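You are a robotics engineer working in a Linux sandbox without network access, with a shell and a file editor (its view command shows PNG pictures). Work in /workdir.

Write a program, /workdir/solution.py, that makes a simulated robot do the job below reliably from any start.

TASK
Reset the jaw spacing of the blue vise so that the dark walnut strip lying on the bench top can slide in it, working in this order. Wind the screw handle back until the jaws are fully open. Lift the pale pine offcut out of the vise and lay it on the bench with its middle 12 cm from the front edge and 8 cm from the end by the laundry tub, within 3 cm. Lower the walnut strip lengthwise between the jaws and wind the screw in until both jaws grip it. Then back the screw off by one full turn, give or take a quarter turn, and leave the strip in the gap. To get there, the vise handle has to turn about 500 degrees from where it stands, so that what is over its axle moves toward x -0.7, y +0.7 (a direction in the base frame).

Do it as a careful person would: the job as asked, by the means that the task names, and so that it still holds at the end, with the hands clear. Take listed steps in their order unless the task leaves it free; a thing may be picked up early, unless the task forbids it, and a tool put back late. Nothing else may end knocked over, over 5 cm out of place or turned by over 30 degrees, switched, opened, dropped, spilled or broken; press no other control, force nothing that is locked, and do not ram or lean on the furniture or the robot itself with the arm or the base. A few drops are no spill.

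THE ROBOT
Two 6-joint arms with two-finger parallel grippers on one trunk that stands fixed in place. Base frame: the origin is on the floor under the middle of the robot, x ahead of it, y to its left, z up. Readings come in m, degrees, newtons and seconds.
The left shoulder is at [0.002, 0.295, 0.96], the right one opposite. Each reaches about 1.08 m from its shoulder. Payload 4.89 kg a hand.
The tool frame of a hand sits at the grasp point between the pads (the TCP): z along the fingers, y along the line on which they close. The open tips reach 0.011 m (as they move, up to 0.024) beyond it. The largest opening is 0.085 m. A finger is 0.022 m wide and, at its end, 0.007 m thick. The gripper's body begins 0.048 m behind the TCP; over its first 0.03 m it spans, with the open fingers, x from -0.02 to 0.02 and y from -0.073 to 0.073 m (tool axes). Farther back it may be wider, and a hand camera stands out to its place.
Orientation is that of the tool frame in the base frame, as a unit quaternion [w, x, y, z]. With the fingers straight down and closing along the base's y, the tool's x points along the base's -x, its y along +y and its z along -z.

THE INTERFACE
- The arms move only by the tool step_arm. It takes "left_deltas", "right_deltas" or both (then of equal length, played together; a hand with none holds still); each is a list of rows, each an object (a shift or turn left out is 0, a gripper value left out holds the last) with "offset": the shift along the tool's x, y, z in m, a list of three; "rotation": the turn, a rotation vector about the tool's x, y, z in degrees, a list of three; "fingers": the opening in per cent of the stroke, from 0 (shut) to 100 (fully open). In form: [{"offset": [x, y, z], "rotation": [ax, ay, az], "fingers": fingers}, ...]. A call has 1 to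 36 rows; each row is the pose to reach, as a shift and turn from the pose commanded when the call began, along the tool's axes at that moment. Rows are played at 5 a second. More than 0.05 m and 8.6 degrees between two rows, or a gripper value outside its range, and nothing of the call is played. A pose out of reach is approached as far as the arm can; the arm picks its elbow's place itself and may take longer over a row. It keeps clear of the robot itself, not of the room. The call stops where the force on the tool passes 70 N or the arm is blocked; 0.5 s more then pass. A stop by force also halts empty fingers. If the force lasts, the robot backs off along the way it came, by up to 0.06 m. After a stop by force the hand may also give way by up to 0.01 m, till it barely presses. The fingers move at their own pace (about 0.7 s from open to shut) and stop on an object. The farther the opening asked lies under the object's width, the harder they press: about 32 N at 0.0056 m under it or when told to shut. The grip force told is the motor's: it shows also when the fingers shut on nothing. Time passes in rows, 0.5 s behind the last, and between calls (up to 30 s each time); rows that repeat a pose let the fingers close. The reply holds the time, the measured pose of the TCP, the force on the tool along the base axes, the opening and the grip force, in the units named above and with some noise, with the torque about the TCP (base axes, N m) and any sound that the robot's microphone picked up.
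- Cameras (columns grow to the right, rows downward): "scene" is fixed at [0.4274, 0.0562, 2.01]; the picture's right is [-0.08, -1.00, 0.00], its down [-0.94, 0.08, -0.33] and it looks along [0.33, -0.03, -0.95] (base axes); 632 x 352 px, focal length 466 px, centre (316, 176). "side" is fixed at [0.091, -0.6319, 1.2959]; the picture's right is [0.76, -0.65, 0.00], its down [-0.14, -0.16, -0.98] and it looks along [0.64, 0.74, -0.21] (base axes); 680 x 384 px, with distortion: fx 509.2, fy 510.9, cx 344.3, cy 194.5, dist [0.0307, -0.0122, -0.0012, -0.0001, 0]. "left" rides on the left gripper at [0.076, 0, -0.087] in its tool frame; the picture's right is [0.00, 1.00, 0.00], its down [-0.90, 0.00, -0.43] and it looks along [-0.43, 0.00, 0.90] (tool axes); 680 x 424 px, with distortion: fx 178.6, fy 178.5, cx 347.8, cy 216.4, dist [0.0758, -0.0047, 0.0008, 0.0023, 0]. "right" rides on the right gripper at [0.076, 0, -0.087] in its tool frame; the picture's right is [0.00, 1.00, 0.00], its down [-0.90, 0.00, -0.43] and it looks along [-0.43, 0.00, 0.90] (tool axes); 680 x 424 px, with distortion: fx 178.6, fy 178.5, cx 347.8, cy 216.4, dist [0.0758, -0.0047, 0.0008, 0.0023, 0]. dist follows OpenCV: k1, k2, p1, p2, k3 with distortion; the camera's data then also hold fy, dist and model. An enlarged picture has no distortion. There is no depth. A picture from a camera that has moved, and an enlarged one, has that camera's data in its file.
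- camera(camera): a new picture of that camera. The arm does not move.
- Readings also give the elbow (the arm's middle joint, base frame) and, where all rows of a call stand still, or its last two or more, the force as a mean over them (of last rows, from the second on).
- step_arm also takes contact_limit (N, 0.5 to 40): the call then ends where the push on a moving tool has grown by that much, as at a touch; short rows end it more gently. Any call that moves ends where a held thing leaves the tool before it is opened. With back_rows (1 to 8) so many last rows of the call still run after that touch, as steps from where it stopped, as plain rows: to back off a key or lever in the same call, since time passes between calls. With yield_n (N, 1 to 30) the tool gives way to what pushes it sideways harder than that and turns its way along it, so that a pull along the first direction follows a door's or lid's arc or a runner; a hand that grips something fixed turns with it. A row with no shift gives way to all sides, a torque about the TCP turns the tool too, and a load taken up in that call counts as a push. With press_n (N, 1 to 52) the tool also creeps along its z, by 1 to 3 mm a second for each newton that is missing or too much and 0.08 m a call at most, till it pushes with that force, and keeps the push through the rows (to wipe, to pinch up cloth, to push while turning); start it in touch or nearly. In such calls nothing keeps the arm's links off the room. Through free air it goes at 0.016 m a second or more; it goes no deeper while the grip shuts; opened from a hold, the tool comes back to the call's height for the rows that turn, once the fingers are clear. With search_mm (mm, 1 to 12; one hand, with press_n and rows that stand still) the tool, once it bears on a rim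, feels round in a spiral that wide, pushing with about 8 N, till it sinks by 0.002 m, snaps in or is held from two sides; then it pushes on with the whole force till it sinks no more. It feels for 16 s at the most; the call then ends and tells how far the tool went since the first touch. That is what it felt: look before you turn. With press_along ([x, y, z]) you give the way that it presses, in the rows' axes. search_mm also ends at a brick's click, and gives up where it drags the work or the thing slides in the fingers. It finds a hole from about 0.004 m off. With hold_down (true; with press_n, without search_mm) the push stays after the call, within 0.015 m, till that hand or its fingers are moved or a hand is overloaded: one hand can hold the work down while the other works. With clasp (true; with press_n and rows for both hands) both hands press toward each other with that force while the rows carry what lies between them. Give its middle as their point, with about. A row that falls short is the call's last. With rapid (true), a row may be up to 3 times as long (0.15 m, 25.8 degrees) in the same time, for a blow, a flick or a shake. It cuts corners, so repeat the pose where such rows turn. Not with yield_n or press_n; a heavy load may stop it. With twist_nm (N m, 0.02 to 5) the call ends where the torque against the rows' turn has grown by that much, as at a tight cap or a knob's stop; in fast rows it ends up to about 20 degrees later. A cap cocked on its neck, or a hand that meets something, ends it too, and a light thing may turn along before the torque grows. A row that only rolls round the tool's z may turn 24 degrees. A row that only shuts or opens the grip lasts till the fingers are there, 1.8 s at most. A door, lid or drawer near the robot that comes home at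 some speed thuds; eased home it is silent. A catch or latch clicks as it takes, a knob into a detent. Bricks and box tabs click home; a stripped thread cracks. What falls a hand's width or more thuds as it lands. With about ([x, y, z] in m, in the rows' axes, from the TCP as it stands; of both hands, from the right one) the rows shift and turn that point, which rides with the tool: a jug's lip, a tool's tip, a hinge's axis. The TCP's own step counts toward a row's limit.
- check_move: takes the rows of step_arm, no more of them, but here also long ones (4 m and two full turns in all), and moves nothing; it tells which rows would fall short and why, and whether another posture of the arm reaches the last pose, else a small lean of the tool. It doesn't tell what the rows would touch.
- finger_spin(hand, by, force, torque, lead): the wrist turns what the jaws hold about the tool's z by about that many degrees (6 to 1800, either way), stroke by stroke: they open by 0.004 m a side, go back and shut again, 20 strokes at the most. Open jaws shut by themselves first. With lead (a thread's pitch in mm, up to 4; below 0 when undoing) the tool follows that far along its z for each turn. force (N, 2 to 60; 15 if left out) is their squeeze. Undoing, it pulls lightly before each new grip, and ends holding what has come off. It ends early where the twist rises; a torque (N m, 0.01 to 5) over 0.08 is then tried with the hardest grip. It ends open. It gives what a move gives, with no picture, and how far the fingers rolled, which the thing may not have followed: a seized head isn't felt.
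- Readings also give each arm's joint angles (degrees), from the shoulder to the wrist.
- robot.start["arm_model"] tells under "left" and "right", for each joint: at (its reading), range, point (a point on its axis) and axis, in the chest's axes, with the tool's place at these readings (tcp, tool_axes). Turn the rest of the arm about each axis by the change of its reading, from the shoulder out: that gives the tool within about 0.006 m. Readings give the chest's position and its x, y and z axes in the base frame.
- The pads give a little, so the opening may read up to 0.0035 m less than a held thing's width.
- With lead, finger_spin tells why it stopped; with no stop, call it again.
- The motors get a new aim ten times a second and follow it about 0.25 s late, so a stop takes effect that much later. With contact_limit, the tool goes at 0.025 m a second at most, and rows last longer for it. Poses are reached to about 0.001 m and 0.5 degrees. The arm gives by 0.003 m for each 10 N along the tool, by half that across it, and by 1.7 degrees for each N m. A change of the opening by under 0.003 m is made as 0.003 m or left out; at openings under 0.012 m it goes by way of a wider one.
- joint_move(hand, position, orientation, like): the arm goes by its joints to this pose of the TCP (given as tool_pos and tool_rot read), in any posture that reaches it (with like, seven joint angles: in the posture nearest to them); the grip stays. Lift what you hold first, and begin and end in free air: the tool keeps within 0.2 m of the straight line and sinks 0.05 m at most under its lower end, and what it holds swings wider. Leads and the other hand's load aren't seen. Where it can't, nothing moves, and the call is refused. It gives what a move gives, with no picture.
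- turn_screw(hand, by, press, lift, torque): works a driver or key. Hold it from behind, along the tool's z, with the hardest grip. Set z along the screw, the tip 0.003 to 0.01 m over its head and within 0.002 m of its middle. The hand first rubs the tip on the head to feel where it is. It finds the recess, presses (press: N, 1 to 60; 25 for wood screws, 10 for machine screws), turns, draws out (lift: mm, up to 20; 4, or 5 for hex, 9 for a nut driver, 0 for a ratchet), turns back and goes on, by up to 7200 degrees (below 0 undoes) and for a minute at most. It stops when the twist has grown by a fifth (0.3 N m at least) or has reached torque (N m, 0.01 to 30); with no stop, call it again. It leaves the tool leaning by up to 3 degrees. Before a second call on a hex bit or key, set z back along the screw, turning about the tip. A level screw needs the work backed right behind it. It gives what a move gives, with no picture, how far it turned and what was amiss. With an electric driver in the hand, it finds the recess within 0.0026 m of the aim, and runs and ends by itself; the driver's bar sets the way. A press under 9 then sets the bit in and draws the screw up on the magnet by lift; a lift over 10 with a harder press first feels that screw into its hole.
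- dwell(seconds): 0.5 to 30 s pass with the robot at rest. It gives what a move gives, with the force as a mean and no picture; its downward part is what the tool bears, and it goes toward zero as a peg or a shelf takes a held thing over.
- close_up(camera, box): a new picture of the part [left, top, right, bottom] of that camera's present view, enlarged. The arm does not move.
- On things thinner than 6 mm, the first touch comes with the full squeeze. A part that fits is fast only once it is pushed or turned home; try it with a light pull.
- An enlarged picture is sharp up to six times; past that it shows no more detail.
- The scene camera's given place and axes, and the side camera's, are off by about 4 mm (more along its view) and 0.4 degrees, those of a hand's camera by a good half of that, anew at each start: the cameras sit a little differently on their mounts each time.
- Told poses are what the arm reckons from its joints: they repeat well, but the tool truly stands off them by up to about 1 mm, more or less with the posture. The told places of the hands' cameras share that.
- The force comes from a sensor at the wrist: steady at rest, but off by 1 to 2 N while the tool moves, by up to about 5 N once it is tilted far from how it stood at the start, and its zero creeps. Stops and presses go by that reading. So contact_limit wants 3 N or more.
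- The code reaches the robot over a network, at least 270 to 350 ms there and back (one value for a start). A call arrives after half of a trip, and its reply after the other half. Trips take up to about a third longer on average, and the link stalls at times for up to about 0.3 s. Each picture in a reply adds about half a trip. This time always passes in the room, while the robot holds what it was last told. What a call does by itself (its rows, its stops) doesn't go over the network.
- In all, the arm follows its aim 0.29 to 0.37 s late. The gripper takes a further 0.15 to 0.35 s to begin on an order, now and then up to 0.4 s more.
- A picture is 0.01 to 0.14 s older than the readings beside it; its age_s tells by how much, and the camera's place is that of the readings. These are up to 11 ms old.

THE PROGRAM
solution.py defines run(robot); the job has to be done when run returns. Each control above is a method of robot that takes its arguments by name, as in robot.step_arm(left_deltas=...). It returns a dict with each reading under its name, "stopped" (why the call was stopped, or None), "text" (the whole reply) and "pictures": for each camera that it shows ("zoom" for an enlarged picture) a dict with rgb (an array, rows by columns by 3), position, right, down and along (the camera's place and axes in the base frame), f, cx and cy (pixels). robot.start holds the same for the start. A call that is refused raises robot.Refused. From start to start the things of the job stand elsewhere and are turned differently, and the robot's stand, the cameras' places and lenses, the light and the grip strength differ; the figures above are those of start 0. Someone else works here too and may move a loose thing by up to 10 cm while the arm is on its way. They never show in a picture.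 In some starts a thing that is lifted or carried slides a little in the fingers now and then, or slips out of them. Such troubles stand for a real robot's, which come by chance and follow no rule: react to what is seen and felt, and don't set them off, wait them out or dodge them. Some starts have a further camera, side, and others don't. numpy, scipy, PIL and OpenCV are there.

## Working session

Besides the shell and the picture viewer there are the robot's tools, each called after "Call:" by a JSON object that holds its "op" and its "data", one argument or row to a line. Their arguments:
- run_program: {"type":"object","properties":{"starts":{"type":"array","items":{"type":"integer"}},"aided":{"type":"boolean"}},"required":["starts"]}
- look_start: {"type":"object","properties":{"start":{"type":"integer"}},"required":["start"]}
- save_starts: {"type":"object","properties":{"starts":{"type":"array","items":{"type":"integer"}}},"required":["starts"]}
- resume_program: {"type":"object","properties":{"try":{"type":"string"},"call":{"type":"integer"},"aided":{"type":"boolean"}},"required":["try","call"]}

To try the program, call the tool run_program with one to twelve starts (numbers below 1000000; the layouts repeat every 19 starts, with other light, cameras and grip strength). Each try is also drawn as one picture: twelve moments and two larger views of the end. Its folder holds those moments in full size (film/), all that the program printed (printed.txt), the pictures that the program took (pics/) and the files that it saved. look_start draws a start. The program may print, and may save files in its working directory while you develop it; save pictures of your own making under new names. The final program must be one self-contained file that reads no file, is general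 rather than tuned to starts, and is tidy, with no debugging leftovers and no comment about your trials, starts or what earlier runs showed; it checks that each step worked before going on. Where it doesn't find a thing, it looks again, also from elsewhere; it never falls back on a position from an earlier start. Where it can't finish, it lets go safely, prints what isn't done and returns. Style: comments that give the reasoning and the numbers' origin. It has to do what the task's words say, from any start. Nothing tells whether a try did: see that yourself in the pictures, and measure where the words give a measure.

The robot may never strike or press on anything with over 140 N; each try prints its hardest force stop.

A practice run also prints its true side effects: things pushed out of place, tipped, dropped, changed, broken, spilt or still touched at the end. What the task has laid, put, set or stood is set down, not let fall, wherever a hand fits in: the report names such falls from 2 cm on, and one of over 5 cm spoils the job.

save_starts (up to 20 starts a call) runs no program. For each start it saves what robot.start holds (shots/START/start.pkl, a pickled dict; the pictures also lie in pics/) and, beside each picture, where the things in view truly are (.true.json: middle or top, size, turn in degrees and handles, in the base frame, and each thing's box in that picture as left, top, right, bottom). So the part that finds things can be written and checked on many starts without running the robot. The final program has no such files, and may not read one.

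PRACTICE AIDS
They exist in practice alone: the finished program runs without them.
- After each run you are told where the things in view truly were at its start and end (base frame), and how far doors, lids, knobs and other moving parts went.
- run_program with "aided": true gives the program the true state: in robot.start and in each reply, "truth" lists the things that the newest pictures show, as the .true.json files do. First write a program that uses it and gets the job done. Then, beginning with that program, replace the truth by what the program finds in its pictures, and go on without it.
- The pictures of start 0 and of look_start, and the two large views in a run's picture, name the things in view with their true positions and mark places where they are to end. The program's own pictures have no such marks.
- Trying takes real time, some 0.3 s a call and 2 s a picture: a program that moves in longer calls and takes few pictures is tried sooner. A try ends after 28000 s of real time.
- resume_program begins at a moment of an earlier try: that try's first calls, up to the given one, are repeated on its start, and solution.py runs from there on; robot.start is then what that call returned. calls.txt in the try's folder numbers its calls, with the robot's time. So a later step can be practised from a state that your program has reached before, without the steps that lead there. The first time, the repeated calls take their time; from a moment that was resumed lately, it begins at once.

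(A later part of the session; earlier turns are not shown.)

```bash
cd /workdir; ls; wc -l src/*.py dev/*.py; cat build.sh; cat src/10_things.py src/20_arm.py
```

```text
build.sh
dev
pics
runs
shots
solution.py
src
start0
   250 src/10_things.py
   201 src/20_arm.py
   222 src/30_vision.py
   239 src/35_eyes.py
   105 src/40_crank.py
   213 src/50_plan.py
   366 src/60_job.py
    78 dev/base.py
    96 dev/calib.py
    10 dev/data.py
    14 dev/diag.py
    22 dev/geo.py
     8 dev/mont.py
    33 dev/plantest.py
    14 dev/prep.py
    15 dev/rl.py
    27 dev/skew.py
    33 dev/stats.py
    42 dev/stub.py
     7 dev/t1.py
    19 dev/t10.py
    25 dev/t11.py
     6 dev/t12.py
     8 dev/t13.py
    20 dev/t14.py
    13 dev/t2.py
    16 dev/t3.py
    34 dev/t4.py
    12 dev/t5.py
    13 dev/t6.py
    14 dev/t7.py
    38 dev/t8.py
    21 dev/t9.py
    69 dev/trace.py
    43 dev/vis.py
  2346 total
#!/bin/sh
# build.sh dev -> with tracing;  build.sh -> the clean program
cd /workdir
cat src/10_things.py src/20_arm.py src/30_vision.py src/35_eyes.py src/40_crank.py src/50_plan.py src/60_job.py > /tmp/all.py
if [ "$1" = dev ]; then cat /tmp/all.py dev/trace.py $2 > solution.py; else grep -v 'self\.log' /tmp/all.py > solution.py; fi
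python -c "import ast;ast.parse(open('solution.py').read())" && wc -l solution.py
"""Reset the blue vise so that the walnut strip can slide in it.

The right hand works the crank, the left hand moves the wood. Lengths are in m, angles in degrees,
and a pose is a 4 x 4 matrix in the base frame unless its name says otherwise.
"""
import itertools

import cv2
import numpy as np
from scipy.spatial import ConvexHull
from scipy.spatial.transform import Rotation

X, Y, Z = np.eye(3)


class Trouble(Exception):
    """A step can't be done; the text says why."""


class Dropped(Exception):
    """The wood has slipped out of the hand."""


# ---------------------------------------------------------------- geometry

def unit(v):
    v = np.asarray(v, float)
    return v / np.linalg.norm(v, axis=-1, keepdims=True)


def wrap(angle):
    return (angle + 180) % 360 - 180


def shift(*xyz):
    pose = np.eye(4)
    pose[:3, 3] = np.ravel(xyz)
    return pose


def turn(axis, angle=1.0):
    """The turn by angle about a unit axis or, without an angle, by a rotation vector."""
    pose = np.eye(4)
    pose[:3, :3] = Rotation.from_rotvec(np.multiply(axis, angle), degrees=True).as_matrix()
    return pose


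def moves(rows):
    """A stack of poses from rows of a shift and a rotation vector."""
    rows = np.asarray(rows, float)
    poses = np.tile(np.eye(4), (len(rows), 1, 1))
    poses[:, :3, 3] = rows[:, :3]
    poses[:, :3, :3] = Rotation.from_rotvec(rows[:, 3:], degrees=True).as_matrix()
    return poses


def apply(pose, points):
    """Points (n, 3) carried by one pose or by a stack of them."""
    return np.asarray(points) @ np.swapaxes(pose[..., :3, :3], -1, -2) + pose[..., None, :3, 3]


def between(a, b):
    """The shift and the rotation vector that lead from pose a to pose b, in a's axes."""
    step = np.linalg.solve(a, b)
    return step[:3, 3], Rotation.from_matrix(step[:3, :3]).as_rotvec(degrees=True)


def heading(pose):
    return np.degrees(np.arctan2(pose[1, 0], pose[0, 0]))


def leaning(lean, camera_ahead):
    """Fingers that close along y and point down, leaning toward +x.

    The hand camera stands out on the tool's +x side: ahead of and above the fingers, or else
    behind and beneath them.
    """
    return turn(Y, 180 - lean) @ turn(Z, 180 * camera_ahead)


def squared(pose, tool):
    """A block's pose once the pads have centred it and turned its sides flat against them."""
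    held = np.linalg.solve(tool, pose)
    along, across = unit(held[:3, 0] * [1, 0, 1]), np.sign(held[1, 1]) * Y
    held[:3] = np.transpose([along, across, np.cross(along, across), held[:3, 3] * [1, 0, 1]])
    return tool @ held


def box_distance(points, pose, half):
    beyond = np.abs((points - pose[:3, 3]) @ pose[:3, :3]) - half
    return np.linalg.norm(np.maximum(beyond, 0), axis=-1) + np.minimum(beyond.max(axis=-1), 0)


# ---------------------------------------------------------------- the things

class Solid:
    """A convex body of one colour: its planes, points along its edges, and patches of its skin."""

    def __init__(self, colour, corners, grain=0.01):
        self.colour = colour
        corners = np.array(corners, float)
        hull = ConvexHull(corners)
        self.planes = np.unique(hull.equations.round(7), axis=0)
        edge, tangent, skin, patches = [], [], [], []
        for i, (face, neighbours) in enumerate(zip(hull.simplices, hull.neighbors)):
            normal = hull.equations[i, :3]
            for k, other in enumerate(neighbours):
                if other > i and normal @ hull.equations[other, :3] < 0.9995:
                    a, b = corners[np.delete(face, k)]
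                    count = int(np.linalg.norm(b - a) / 0.004) + 1
                    edge += [a + (b - a) * (j + 0.5) / count for j in range(count)]
                    tangent += [unit(b - a)] * count
            a, b, c = corners[face]
            area = np.linalg.norm(np.cross(b - a, c - a)) / 2
            count = max(round(area / grain ** 2), 1)
            for j in range(count):      # golden-ratio steps spread the patches evenly
                r, s = np.sqrt((j + 0.5) / count), (0.5 + 0.618 * j) % 1
                skin.append(a + r * (b - a) + r * s * (c - b))
                patches.append(normal * area / count)
        self.edge, self.tangent, self.skin, self.patches = map(np.array, (edge, tangent, skin, patches))


def cuboid(xs, ys, zs):
    return list(itertools.product(xs, ys, zs))


def mirrored(*corners):
    return [(side * x, y, z) for x, y, z in corners for side in (-1, 1)]


def rod(radius, a, b):
    axis = unit(np.subtract(b, a))
    return [end + turn(axis, angle)[:3, :3] @ (radius * Z) for end in (a, b) for angle in range(0, 360, 30)]


class Block:
    """A piece of wood. Its frame has x along its length and z toward its upper face."""

    def __init__(self, name, colour, size):
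        self.name, self.colour, self.size, self.pose = name, colour, np.array(size), None

    def box(self):
        return self.pose, self.size / 2

    def solid(self, grain=0.008):
        return Solid(self.colour, cuboid(*[(-half, half) for half in self.size / 2]), grain)

    def settle(self, pose):
        """Take a pose that was seen, relabelling the faces if the block has rolled over."""
        quarters = int(np.argmax([(pose @ turn(X, 90 * k))[2, 2] for k in range(4)]))
        pose = pose @ turn(X, 90 * quarters)
        if quarters % 2:
            self.size = self.size[[0, 2, 1]]
        if self.pose is not None and pose[:3, 0] @ self.pose[:3, 0] < 0:
            pose = pose @ turn(Z, 180)
        self.pose = pose

    def outline(self):
        """Points 2 cm apart on the four long edges, in the block's frame."""
        return np.array(list(itertools.product(np.linspace(-1, 1, 11), (-1, 1), (-1, 1)))) * self.size / 2


class Vise:
    """The vise and its bench. Sizes were triangulated from hand camera pictures.

    The frame sits where the screw's axis meets the fixed jaw's face: x runs along the jaws, to the
    right for someone facing the handle, and y along the screw, into the bench. angle is the knob's
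    direction from +x toward +z; the jaws open as it grows.
    """
    PITCH = 0.006           # the jaw's travel in one turn
    CRANK = 0.060           # from the screw's axis to the knob's
    KNOB_END = 0.120        # from the sliding jaw's face out to the knob's free end
    BENCH = -0.070          # heights over the screw: the bench top,
    FLOOR = 0.030           # the steel slide that work rests on,
    TOP = 0.080             # and the jaws' top
    SLIDE = 0.024           # half the slide's width

    # Bare steel mirrors the room, so it has no colour to go by; it only hides what is behind it.
    FOOT = Solid('blue', mirrored(*[(x, y, z) for z in (BENCH, -0.054)
                                    for x, y in ((0.067, -0.018), (0.0715, -0.013), (0.0715, 0.126), (0.067, 0.13))]))
    FIXED_JAW = Solid('blue', mirrored((0.05, 0.007, TOP), (0.05, 0.037, TOP), (0.055, 0.007, 0.076),
                                       (0.055, 0.04, 0.076), (0.055, 0.007, 0.02), (0.055, 0.086, 0.02)))
    SLIDING_JAW = Solid('blue', mirrored((0.05, -0.007, TOP), (0.05, -0.0295, TOP), (0.055, -0.007, 0.076),
                                         (0.055, -0.0305, 0.076), (0.055, -0.042, 0.035), (0.055, -0.042, -0.02),
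                                         (0.055, -0.007, -0.02), (0.05, -0.042, -0.026), (0.05, -0.007, -0.026)))
    KNOB = Solid('black', rod(0.0087, (CRANK, -0.071, 0), (CRANK, -KNOB_END, 0)), 0.004)
    FIXED = [FOOT, FIXED_JAW,
             Solid('blue', mirrored((0.038, -0.003, -0.055), (0.038, 0.1, -0.055),
                                    (0.038, -0.003, 0.028), (0.038, 0.125, 0.028))),       # body
             Solid(None, cuboid((-0.057, 0.057), (0, 0.007), (0.058, TOP))),               # jaw plate
             Solid(None, cuboid((-0.035, 0.035), (0.074, 0.131), (0.027, 0.035)))]         # anvil
    SLIDING = [SLIDING_JAW,
               Solid(None, cuboid((-0.057, 0.057), (-0.007, 0), (0.058, TOP))),            # jaw plate
               Solid(None, cuboid((-SLIDE, SLIDE), (-0.007, 0.06), (-0.012, FLOOR)))]      # slide
    TURNING = [KNOB,
               Solid(None, rod(0.0137, (0, -0.04, 0), (0, -0.079, 0))),                    # hub
               Solid(None, rod(0.0055, (-0.075, -0.066, 0), (0.075, -0.066, 0)))]          # bar

    def __init__(self, frame):
        self.frame, self.gap, self.angle = frame, 0.043, 0.0
        self.front, self.end = -0.06, -0.5      # the bench's edges; generous until they are seen
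        self.clutter = []                       # boxes round the tools that lie on the bench

    def turned_to(self, angle):
        self.gap += (angle - self.angle) / 360 * self.PITCH
        self.angle = angle

    def local(self, pose):
        return np.linalg.solve(self.frame, pose)

    def seats(self, block):
        """Whether the block lies level between the jaws, with its middle well over the slide."""
        local = self.local(block.pose)
        x, y, z = local[:3, 3]
        return (abs(x) < self.SLIDE - 0.004 and -self.gap < y < 0 and abs(local[0, 0]) > 0.99
                and abs(z - self.FLOOR - block.size[2] / 2) < 0.006)

    def parts(self, change=np.zeros(6)):
        """The solids with their poses, after a change of x, y, z, heading, gap and angle."""
        frame = self.frame @ shift(change[:3]) @ turn(Z, change[3])
        jaw = frame @ shift(0, -self.gap - change[4], 0)
        handle = jaw @ turn(Y, -self.angle - change[5])
        return [(pose, solid) for pose, solids in ((frame, self.FIXED), (jaw, self.SLIDING), (handle, self.TURNING))
                for solid in solids]

    def correct(self, change):
        self.frame = self.frame @ shift(change[:3]) @ turn(Z, change[3])
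        self.gap, self.angle = self.gap + change[4], self.angle + change[5]

    def bench_points(self, xs, ys):
        """A grid of points on the bench top, with one row for each y."""
        return apply(self.frame, np.stack(np.meshgrid(xs, ys, self.BENCH), -1)[:, :, 0])

    def boxes(self):
        """What hands and wood have to stay clear of, as (pose, half size)."""
        gap, bench = self.gap, self.BENCH
        spans = [
            ((self.end, 2.0), (self.front, 0.7), (-1.0, bench)),            # bench
            ((-1.0, 2.0), (self.front + 0.6, 1.0), (-1.0, 1.0)),            # wall
            ((-0.2, 2.0), (self.front + 0.42, 1.0), (bench + 0.4, 1.0)),    # what hangs on it
            ((-0.08, 0.08), (-0.025, 0.135), (bench, bench + 0.025)),       # foot
            ((-0.056, 0.056), (0.0, 0.14), (bench, 0.035)),                 # body and anvil
            ((-0.056, 0.056), (0.0, 0.07), (0.0, 0.06)),                    # the fixed jaw's back
            ((-0.056, 0.056), (0.0, 0.04), (0.0, self.TOP)),                # fixed jaw
            ((-0.056, 0.056), (-gap - 0.05, -gap), (-0.022, self.TOP)),     # sliding jaw
            ((-0.025, 0.025), (-gap, 0.0), (-0.01, self.FLOOR)),            # slide
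            ((-0.078, 0.078), (-gap - self.KNOB_END - 0.004, -gap - 0.05), (-0.078, 0.078)),    # handle's sweep
        ]
        return [(self.frame @ shift(np.mean(s, axis=1)), np.ptp(s, axis=1) / 2) for s in spans]


# ---------------------------------------------------------------- the arms

STROKE = 0.085          # the fingers' largest opening
REACH_SPARE = 0.006     # kept short of a straight elbow, where the arm tracks badly
ROLL_SPARE = 5          # kept short of a joint's end


def hand_spheres(opening):
    """The hand as spheres (x, y, z, radius) in the tool frame, from its data sheet and pictures."""
    tip = 0.024 - 0.013 * (min(opening, 0.04) / STROKE) ** 2     # the tips advance as they shut
    spheres = [(0, 0, -0.075, 0.03), (0.082, 0, -0.099, 0.025), (0.05, 0, -0.105, 0.015),
               (-0.042, 0, -0.09, 0.025)] + [(0, 0, z, 0.04) for z in (-0.11, -0.15, -0.19)]
    for side in (-1, 1):
        pad = side * opening / 2
        spheres += [(x, pad + side * 0.004, z, 0.004) for x in (-0.007, 0.007) for z in (tip - 0.004, 0.004)]
        spheres += [(0, pad + side * 0.011, -0.012, 0.011), (0, pad + side * 0.018, -0.036, 0.016),
                    (0, side * 0.053, -0.065, 0.02)]
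    return np.array(spheres)


def hand_hulls(opening):
    """The corners of the convex pieces of the hand that its own camera sees, in the tool frame."""
    pad, tip = opening / 2, 0.024 - 0.013 * (opening / STROKE) ** 2
    side = [cuboid((-0.012, 0.012), (pad - 0.001, pad + 0.009), (tip - 0.04, tip + 0.001)),
            cuboid((-0.015, 0.015), (pad + 0.002,), (tip - 0.036,))
            + cuboid((-0.015, 0.015), (pad + 0.03,), (tip - 0.05,)) + cuboid((-0.015, 0.015), (0.03, 0.078), (-0.08,)),
            cuboid((-0.02, 0.02), (pad - 0.002, pad + 0.014), (tip - 0.05,)) + cuboid((-0.02, 0.02), (0.006, 0.03), (-0.085,))]
    palm = cuboid((-0.02, 0.02), (-0.02, 0.02), (-0.056, -0.09))
    return [np.multiply(piece, (1, y, 1)) for piece in side for y in (-1, 1)] + [np.array(palm)]


class Arm:
    """One arm: its kinematics, ways through the room, and the calls that move it."""

    def __init__(self, robot, side):
        self.robot, self.side = robot, side
        model = robot.start['arm_model'][side]
        point, axis = np.array(model['point']), np.array(model['axis'])
        self.base = np.array(robot.start['chest position']) + point[0]
        self.sense = axis[0][2]                 # the two arms mirror each other
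        self.upper = np.linalg.norm(np.cross(point[3] - point[1], axis[1]))
        self.fore = np.linalg.norm(np.cross(point[4] - point[3], axis[1]))
        self.offset = (point[5] - point[0]) @ axis[1]
        self.link = abs((point[6] - point[5]) @ axis[5])
        self.hand = abs((model['tcp'] - point[5]) @ axis[6])
        self.range = np.array(model['range'])[[0, 1, 4, 6]]
        self.read(robot.start)
        self.aim = self.pose

    def read(self, reply):
        w, x, y, z = reply[self.side + '_tool_rot']
        self.pose = shift(reply[self.side + '_tool_pos'])
        self.pose[:3, :3] = Rotation.from_quat([x, y, z, w]).as_matrix()
        self.width = reply[self.side + '_width']
        self.roll = reply[self.side + '_joint angles'][-1]
        self.force = np.array(reply[self.side + '_wrist_force'])

    # -- kinematics

    def solve(self, poses):
        """For a stack of poses, with the elbow up: spare reach, last joint, whether all joints are
        in range, and the centres of spheres of 0.055 m that cover wrist and forearm."""
        z = poses[:, :3, 2]
        wrist = poses[:, :3, 3] - self.hand * z - self.base
        radius = np.maximum(np.hypot(wrist[:, 0], wrist[:, 1]), 0.2)
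        pan = np.arctan2(wrist[:, 1], wrist[:, 0]) - np.arcsin(self.offset / radius)
        out = np.c_[np.cos(pan), np.sin(pan), 0 * pan]
        across = np.cross(Z, out)
        link = unit(np.cross(z, across))
        knee = wrist - self.link * link
        ahead, up = (knee * out).sum(1), knee[:, 2]
        span = np.hypot(ahead, up)
        bend = np.arccos(np.clip((span ** 2 - self.upper ** 2 - self.fore ** 2)
                                 / (2 * self.upper * self.fore), -1, 1))
        lift = np.arctan2(ahead, up) - np.arctan2(self.fore * np.sin(bend), self.upper + self.fore * np.cos(bend))
        pitch = lift + bend + np.pi / 2 - np.arctan2((link * out).sum(1), link[:, 2])
        x = poses[:, :3, 0]
        roll = self.sense * np.arctan2((np.cross(x, link) * z).sum(1), -(link * x).sum(1))
        joints = np.degrees(np.c_[self.sense * pan, lift, pitch, roll])
        fits = ((joints > self.range[:, 0] + ROLL_SPARE) & (joints < self.range[:, 1] - ROLL_SPARE)).all(1)
        fits &= np.abs((z * across).sum(1)) < 0.97      # 14 degrees from the wrist's singular line
        elbow = self.upper * (np.sin(lift)[:, None] * out + np.cos(lift)[:, None] * Z)
        fore_end = knee - self.offset * across
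        body = [wrist - 0.01 * z, knee - 0.01 * link, (knee + fore_end) / 2]
        body += [fore_end + t * (elbow - fore_end) for t in (0, 0.25, 0.5)]
        return self.upper + self.fore - span, joints[:, 3], fits, np.stack(body, 1) + self.base

    def with_roll(self, pose, roll):
        """The pose turned about its z until the last joint reads roll."""
        return pose @ turn(Z, self.sense * (roll - self.solve(pose[None])[1][0]))

    def in_reach(self, pose):
        """The pose, drawn toward the shoulder as far as the reach demands."""
        for _ in range(4):
            lack = REACH_SPARE + 0.009 - self.solve(pose[None])[0][0]      # more than any plan's margin
            if lack <= 0:
                break
            pose = shift(unit((self.base - pose[:3, 3]) * [1, 1, 0]) * lack * 1.1) @ pose
        return pose

    def clearance(self, poses, boxes, opening):
        """For each pose, the room between the boxes and the arm; -1 for a pose that it can't take."""
        poses = np.asarray(poses)
        spare, _, fits, body = self.solve(poses)
        spheres = hand_spheres(opening)
        able = fits & (spare >= REACH_SPARE)
        points = np.concatenate([apply(poses[able], spheres[:, :3]), body[able]], axis=1)
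        radii = np.r_[spheres[:, 3], np.full(body.shape[1], 0.055)]
        room = np.full(len(poses), -1.0)
        room[able] = np.min([(box_distance(points, *box) - radii).min(1) for box in boxes], axis=0)
        return room

    def steady(self, way):
        """Whether a way keeps off the last joint's end, where the wrist would have to spin round."""
        return np.abs(np.diff(self.solve(np.array(way))[1])).max(initial=0) < 90

    # -- ways: lists of poses, one for each row

    @staticmethod
    def line(a, b, step=0.02, twist=5):
        offset, spin = between(a, b)
        count = int(max(np.linalg.norm(offset) / step, np.linalg.norm(spin) / twist)) + 1
        return [a @ shift(offset * t) @ turn(spin * t) for t in np.arange(1, count + 1) / count]

    def sweep(self, a, b):
        """A straight way on which the last joint goes evenly from its first to its last angle,
        the long way round if its end lies in the short one."""
        first, last = self.solve(np.array([a, b]))[1]
        axis = np.cross(a[:3, 2], b[:3, 2])
        tilt = np.degrees(np.arctan2(np.linalg.norm(axis), a[:3, 2] @ b[:3, 2]))
        axis = axis / max(np.linalg.norm(axis), 1e-9)
        offset = b[:3, 3] - a[:3, 3]
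        for count in itertools.count(int(max(np.linalg.norm(offset) / 0.035, abs(last - first) / 8, tilt / 8)) + 1, 2):
            way = [a]
            for t in np.arange(1, count + 1) / count:
                pose = turn(axis, tilt * t) @ a
                pose[:3, 3] = a[:3, 3] + offset * t
                way.append(self.with_roll(self.in_reach(pose), first + (last - first) * t))
            steps = [between(p, q) for p, q in zip(way, way[1:])]
            if all(np.linalg.norm(s) < 0.045 and np.linalg.norm(r) < 8.2 for s, r in steps) or count > 150:
                return way[1:]

    def route(self, goal, boxes, opening):
        """A way for the empty hand: straight if that is clear, else up, across and down."""
        start = self.pose
        ends = self.clearance([start, goal], boxes, opening)
        if ends[1] < 0:
            return None
        room = min(0.02, 0.6 * ends[1], 0.6 * ends[0] if ends[0] > 0 else -1)
        for rise in (0, 0.05, 0.1, 0.15, 0.2):
            height = min(start[2, 3], goal[2, 3]) + rise
            stops = [self.in_reach(shift(0, 0, max(height - p[2, 3], 0)) @ p) for p in (start, goal)]
            way = self.sweep(start, stops[0]) + self.sweep(*stops) + self.sweep(stops[1], goal)
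            free = self.clearance(way, boxes, opening)
            # A hand that starts in touch with something has four rows to get away from it.
            if free[4:].min(initial=1) >= (room if room > 0 else min(0.01, 0.6 * ends[1])) and free[:4].min() >= room:
                return way
        return None

    # -- calls

    def play(self, way, opening=None, loaded=False, **options):
        """Run through the poses; returns why the robot stopped early, or None.

        Rows count from the commanded pose. In free air the measured pose stands in for it, which
        also takes out any drift. Under load the two differ by the arm's give, and the command is kept.
        """
        stops, way = [self.aim if loaded else self.pose] + list(way), []
        for a, b in zip(stops, stops[1:]):          # split what is too much for one row
            offset, spin = between(a, b)
            only_rolls = np.abs(np.r_[offset, spin[:2]]).max() < 1e-6
            way += self.line(a, b, 0.048, 23 if only_rolls else 8.4)
        for first in range(0, len(way), 20):        # 20 rows turn by less than 180 degrees
            origin = self.aim if first else stops[0]
            rows = []
            for pose in way[first:first + 20]:
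                offset, spin = between(origin, pose)
                rows.append({'offset': offset.tolist(), 'rotation': spin.tolist()})
                if opening is not None:
                    rows[-1]['fingers'] = 100 * opening / STROKE
            reply = self.robot.step_arm(**{self.side + '_deltas': rows}, **options)
            self.read(reply)
            self.aim = self.pose if reply['stopped'] else way[first:first + 20][-1]
            if reply['stopped']:
                return reply['stopped']
        return None

    def fingers(self, opening):
        self.play([self.aim] * 2, opening, loaded=True)

    def travel(self, goal, boxes, opening):
        """Take the empty hand to goal; False if there is no clear way."""
        way = self.route(goal, boxes, opening)
        if way is None:
            return False
        stop = self.play(way + [goal], opening)
        if stop:
            raise Trouble(f'the {self.side} arm met something on its way ({stop})')
        return True
```

```bash
cd /workdir; cat src/60_job.py
```

```text
# ---------------------------------------------------------------- the job

class Job:
    """The task's steps. Each one ends with a check, and raises Trouble if that can't be met."""

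    # Tool poses, in the vise's frame, from which the hand cameras look.
    LOOKOUTS = [shift(-0.16, 0.08, 0.22) @ leaning(22, True),                   # the bench by the tub
                shift(-0.16, 0.02, 0.2) @ turn(Z, 70) @ leaning(20, False)]
    TOPS = [shift(-0.08, -0.024, 0.17) @ leaning(30, True),                     # down the gap
            shift(-0.05, -0.024, 0.17) @ leaning(35, False)]
    FRONTS = [shift(x, -0.29, z) @ turn(X, -90) @ turn(Z, roll)                 # the handle
              for x, z, roll in ((0.03, 0.05, 0), (-0.03, 0.05, 180), (0, 0.03, 90))]

    def __init__(self, robot):
        self.left, self.right = Arm(robot, 'left'), Arm(robot, 'right')
        self.home = {arm: arm.pose for arm in (self.left, self.right)}
        self.pine = Block('pine offcut', 'pine', (0.22, 0.038, 0.06))
        self.walnut = Block('walnut strip', 'walnut', (0.2, 0.038, 0.038))
        self.blocks = [self.pine, self.walnut]
        self.eyes = Eyes(robot, self.home, self.blocks)
        self.vise = self.crank = self.wary = self.bold = self.plan = None
        self.load = self.held = None    # the block in the left hand, and its pose in the tool frame
        self.open_gap = None            # about where the jaws' travel ends
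        self.clamped_at = None          # the handle's angle when the jaws gripped the strip

    # -- looking

    def go(self, arm, pose):
        """Take an empty hand to a pose in the vise's frame; False if there is no clear way."""
        return arm.travel(arm.in_reach(self.vise.frame @ pose), self.plan.boxes(), STROKE)

    def views(self, arm, poses):
        return [self.eyes.look(arm.side) for pose in poses if self.go(arm, pose)]

    def first_sight(self):
        """A picture in which the vise is found: the fixed camera's, or else a hand's that is tipped
        up to look ahead. That turns the hand in place, the only move known to be clear so far."""
        for arm in (None, None, self.left, self.right):
            if arm:
                arm.play(arm.line(arm.pose, arm.pose @ turn(Y, -35)))
            view = self.eyes.look(arm.side if arm else 'scene')
            if self.eyes.find_vise(view, self.pine):
                return view
        raise Trouble('the blue vise with the pine offcut in it is nowhere to be seen')

    def survey(self):
        eyes, far = self.eyes, self.first_sight()
        self.vise = vise = eyes.vise
        self.crank = Crank(self.right, vise)
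        self.wary, self.bold, self.plan = (Planner(self.left, vise, self.blocks, margin)
                                           for margin in (0.003, 0.0, -0.002))
        above = []
        for _ in range(2):
            # The first place may be 2 cm off, so the closest view waits for a better one.
            above = self.views(self.left, self.LOOKOUTS[::-1] + self.TOPS[:1])
            eyes.measure_vise([far] + above, self.pine, (0.025, 0.015, 0.01, 0.006))
            close = above + self.views(self.right, self.FRONTS) + self.views(self.left, self.TOPS[1:])
            for reaches in ((0.01, 0.006, 0.004), (0.006, 0.004, 0.003, 0.003)):
                knob = eyes.find_knob(close)
                share = eyes.measure_vise([far] + close, self.pine, reaches, calibrate=True)
            # A right fit finds about 0.7 of the outline; the rest is lost in shade and gloss.
            if knob and share > 0.45 and eyes.find_bench(above):
                break
        else:
            raise Trouble('the vise and the edges of its bench can not be measured')
        if not eyes.find(self.walnut, far):
            self.locate(self.walnut)
        eyes.find_clutter(far)
        self.open_gap = vise.gap + 500 / 360 * vise.PITCH       # the task's figure

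    def locate(self, block):
        """Find a block anew, wherever it has been moved or has fallen to, and the other one with it."""
        views = []
        for pose in self.LOOKOUTS + self.TOPS[:1] + [None]:
            if pose is not None:
                views += self.views(self.left, [pose])
            elif self.left.travel(self.home[self.left], self.plan.boxes(), STROKE):
                views.append(self.eyes.look('scene'))
            if views and [self.eyes.find(each, views[-1]) for each in self.blocks][self.blocks.index(block)]:
                return
        if not any(self.eyes.find(block, view, askew=True) for view in views):
            raise Trouble(f'the {block.name} is nowhere to be seen')

    def glance(self, block):
        """Look from where the hand is whether the block still lies as it did. Returns the small
        shift that it is now seen to have, or None if it has been moved."""
        before = block.pose
        if not self.eyes.find(block, self.eyes.look('left'), askew=before[2, 2] < 0.999):
            return None
        offset, spin = between(before, block.pose)
        small = np.linalg.norm(offset) < 0.012 and np.linalg.norm(spin) < 5
        return block.pose @ np.linalg.inv(before) if small else None

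    # -- the screw

    def sight_knob(self):
        if not any(self.eyes.find_knob(self.views(self.right, self.FRONTS)) for _ in range(2)):
            raise Trouble("the handle's knob is nowhere to be seen")

    def wind(self, goal):
        """Take the knob, turn it to the angle goal and let go; returns whether it was blocked before."""
        for _ in range(5):
            outcome = 'lost'
            if self.crank.take(np.sign(goal - self.vise.angle), self.plan.boxes()):
                outcome = self.crank.wind(goal)
            self.crank.release()
            if outcome != 'lost':
                return outcome == 'blocked'
            self.sight_knob()
        raise Trouble('the right hand does not keep hold of the handle')

    def wind_to_stop(self, first, last):
        """Wind toward a stop that should lie between two gaps; False if there is none. A stop that
        comes sooner counts only if a new grip finds it too."""
        vise = self.vise
        for _ in range(2):
            if not self.wind(vise.angle + (last - vise.gap) / vise.PITCH * 360):
                return False
            if (vise.gap - first) * (last - first) >= 0:
                break
        return True

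    def open_vise(self):
        stopped = self.wind_to_stop(self.open_gap - 0.002, self.open_gap + 0.012)
        if not stopped or self.vise.gap < self.walnut.size[1] + 0.006:
            raise Trouble('the jaws do not open to a stop that leaves room for the strip')
        self.go(self.right, self.FRONTS[-1])        # out of the left hand's way

    def clamp(self):
        """The jaws grip the strip when the screw stops at its width; the gap is known to 1.5 mm."""
        width = self.walnut.size[1]
        for again in (False, True):
            if again:
                self.open_vise()
                self.seat_walnut()
            if self.wind_to_stop(width + 0.003, width - 0.004) and self.vise.gap < width + 0.003:
                self.clamped_at = self.vise.angle
                return
        raise Trouble('the jaws do not close on the strip')

    def back_off(self):
        goal = self.clamped_at + 360
        for _ in range(3):
            self.wind(goal)
            self.sight_knob()
            if abs(self.vise.angle - goal) < 45:    # half of what the task allows
                return
        raise Trouble('the handle does not come to stand one turn back')

    # -- the wood

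    def holding(self, block):
        return abs(self.left.width - block.size[1]) < 0.006

    def arrive(self, block, tool, opening):
        """Bring the hand over a tool pose on the block, and glance at it."""
        if not self.left.travel(self.plan.over(tool), self.plan.boxes(), opening):
            return None
        return self.glance(block)

    def pick(self, block, grip):
        """Grip the block, with a last look from just above it; False if it isn't in the hand then."""
        arm, plan, vise = self.left, self.plan, self.vise
        change = self.arrive(block, grip, plan.opening(block))
        if change is None or not plan.can_descend(block, change @ grip):
            return False
        grip = change @ grip
        arm.play(arm.line(arm.pose, plan.near(grip)))
        change = self.glance(block)
        if change is not None:
            grip = change @ grip
            if vise.seats(block):       # the pads draw it to the middle, so that it comes out without scraping
                grip = vise.frame @ shift(0, -vise.gap / 2 - vise.local(block.pose)[1, 3], 0) @ vise.local(grip)
            arm.play(arm.line(arm.pose, grip, 0.005), contact_limit=4)
            if np.linalg.norm(between(arm.pose, grip)[0]) < 0.006:
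                arm.fingers(0)
                if self.holding(block):
                    block.pose = squared(block.pose, arm.pose)
                    self.load, self.held = block, np.linalg.solve(arm.pose, block.pose)
                    return True
        self.withdraw(block)
        return False

    def withdraw(self, block):
        arm = self.left
        arm.fingers(self.plan.opening(block))
        self.load = None
        near, over = self.plan.near(arm.pose), self.plan.over(arm.pose)
        arm.play(arm.line(arm.pose, near, 0.012) + arm.line(near, over))

    def move_load(self, way, **options):
        """Move the held block, then feel and look how it sits. Returns whether it has slid by more
        than a picture's own scatter, and raises Dropped if it has left the pads."""
        arm, block = self.left, self.load
        stop = arm.play(way, **options)
        seen = self.eyes.find_held(block, self.eyes.look('left'), arm.pose, self.held)
        if stop or seen is None:
            arm.fingers(0)      # time for empty fingers to shut
        if not self.holding(block):
            raise Dropped
        offset, spin = between(self.held, self.held if seen is None else seen)
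        slid = np.linalg.norm(offset) > 0.006 or np.linalg.norm(spin) > 2.5
        if slid:
            self.held = seen
        block.pose = arm.pose @ self.held
        return slid

    def carry(self, goals):
        """Take the held block over the first goal that it can get to, or else over a wayside.
        Returns that place, or None if there is no way to any."""
        arm, plan, block = self.left, self.plan, self.load
        for lifted in (False, True, True, True, True):
            places = itertools.chain(goals, itertools.islice(plan.waysides(block, block.pose), 60))
            found = plan.delivery(block, arm.pose, self.held, places)
            if found is None:
                return None
            goal, (up, across) = found
            way = up + across * lifted      # the first lift alone shows how the grip bears the weight
            if not self.move_load(way + way[-1:]) and lifted and np.linalg.norm(between(arm.pose, way[-1])[0]) < 0.004:
                break
        return goal

    def lower(self, goal):
        """Lower the held block by touch; False if it meets something before it is at its goal."""
        arm = self.left
        for _ in range(3):      # aimed 8 mm too low, so that it is the touch that ends the move
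            end = shift(0, 0, -0.008) @ goal @ np.linalg.inv(self.held)
            if not self.move_load(arm.line(arm.pose, end, 0.005), contact_limit=4):
                break
        return (self.load.pose - goal)[2, 3] < 0.008

    def let_go(self):
        """Lower the held block straight onto whatever is under it, and leave it there."""
        arm = self.left
        height = self.vise.local(self.load.pose)[2, 3] - self.vise.BENCH
        arm.play(arm.line(arm.pose, shift(0, 0, -height) @ arm.pose, 0.005), contact_limit=4)
        self.withdraw(self.load)

    def put(self, goals):
        """Set the held block down, at one of the goals if it can be; False if it fell instead."""
        block = self.load
        try:
            for _ in range(4):
                goal = self.carry(goals)
                if goal is None:
                    break
                if self.lower(goal):
                    self.withdraw(block)
                    return True
                # Something is in the way there, so only goals that lie to its side are left.
                goals = [other for other in goals
                         if np.abs(apply(np.linalg.solve(goal, other), [-0.1 * X, 0.1 * X])[:, 1]).max() > 0.002]
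        except Dropped:
            block.pose = None
            self.withdraw(block)
            return False
        self.let_go()
        return True

    def draw_in(self, block, way):
        arm = self.left
        change = self.arrive(block, way[0], 0)
        if change is None:
            return
        way = [arm.in_reach(change @ pose) for pose in way]
        arm.play(arm.line(arm.pose, shift(0, 0, 0.015) @ way[0]))
        if arm.play(arm.line(arm.pose, shift(0, 0, -0.008) @ way[0], 0.003), contact_limit=3):
            level = shift(0, 0, arm.pose[2, 3] - way[0][2, 3])
            # 6 N is three times the strip's weight: it sticks to the pads and slides on the bench.
            arm.play([arm.pose] * 3 + [level @ pose for pose in way], press_n=6, press_along=(-arm.pose[2, :3]).tolist())
        arm.play(self.plan.raised(arm.pose, 0.07))

    def bring(self, block, places, arrived):
        """Get a block to its goal, by as many grips as that takes. places() gives the goals and some
        spare ones. A block that fell is taken up again even if it happens to lie right."""
        fell = False
        for _ in range(12):
            self.locate(block)
            if arrived() and not fell:
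                return
            goals, spares = places()
            ways = itertools.product(filter(None, (goals, spares)),
                                     (Planner.transfer, Planner.relay, Planner.swing), (self.wary, self.bold))
            for wanted, method, planner in ways:
                found = method(planner, block, block.pose, wanted)
                if found:
                    break
            else:
                if arrived():
                    return
                raise Trouble(f'the hand finds no way to take the {block.name} to its place')
            if method is Planner.swing:
                self.draw_in(block, found)
            elif self.pick(block, found[0]):
                fell = not self.put([found[1]] + (goals + spares) * (method is Planner.transfer))
        raise Trouble(f'the {block.name} does not get to its place')

    def lay_pine(self):
        vise, pine, plan = self.vise, self.pine, self.plan
        x, y = vise.end + 0.08, vise.front + 0.12       # the task's place

        def places():
            # At 120 degrees it clears the vise's foot and the bench's edges, and leaves the most room
            # for the hand at the strip. Another heading, or 12 mm aside, will do if that is taken.
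            poses = [plan.lying(pine, x + dx, y + dy, angle)
                     for dx, dy in ((0, 0), (0, -0.012), (-0.012, 0), (0.012, 0))
                     for angle in (120, 130, 110, 140, 100, 150, 90, 75, 60)]
            free = [pose for pose in poses if plan.has_room(pine, pose, 0.004)]
            return free[:1], free[1:12]

        def arrived():      # 2 of the task's 3 cm; the rest is left to the error of measuring
            return np.linalg.norm((pine.pose - plan.lying(pine, x, y, 0))[:3, 3]) < 0.02

        self.bring(pine, places, arrived)

    def seat_walnut(self):
        vise, walnut = self.vise, self.walnut

        def places():
            # Its middle may be 12 mm off the slide's, which leaves the fingers more room beside the jaws.
            poses = [vise.frame @ shift(dx, dy - vise.gap / 2, vise.FLOOR + walnut.size[2] / 2)
                     for dy in (0, 0.003, -0.003) for dx in (0, -0.004, -0.008, -0.012)]
            return poses[:4], poses[4:]

        self.bring(walnut, places, lambda: vise.seats(walnut))

    def review(self):
        """Someone may have moved the wood in the meantime."""
        self.lay_pine()
        self.locate(self.walnut)
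        if not self.vise.seats(self.walnut):
            raise Trouble('the strip no longer lies in the gap')

    def stand_down(self):
        """Let go of whatever is still held, and take both hands well clear."""
        if self.vise is None:
            return
        if self.load:
            self.let_go()
        if self.right.width < Crank.OPEN - 0.01:
            self.crank.release()
        for arm, pose in self.home.items():
            arm.travel(pose, self.plan.boxes(), STROKE)


def run(robot):
    job = Job(robot)
    steps = [('find the vise and the wood', job.survey),
             ('open the jaws fully', job.open_vise),
             ('lay the pine offcut on the bench', job.lay_pine),
             ('lower the walnut strip between the jaws', job.seat_walnut),
             ('grip the strip with the jaws', job.clamp),
             ('back the screw off by one turn', job.back_off),
             ('see that all is still in place', job.review)]
    try:
        while steps:
            steps[0][1]()
            del steps[0]
    except (Trouble, robot.Refused) as trouble:
        print(f'Stopped: {trouble}. Not done: ' + '; '.join(name for name, _ in steps) + '.')
    try:
        job.stand_down()
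    except (Trouble, robot.Refused) as trouble:
        print(f'Not done: taking the hands clear ({trouble}).')
```

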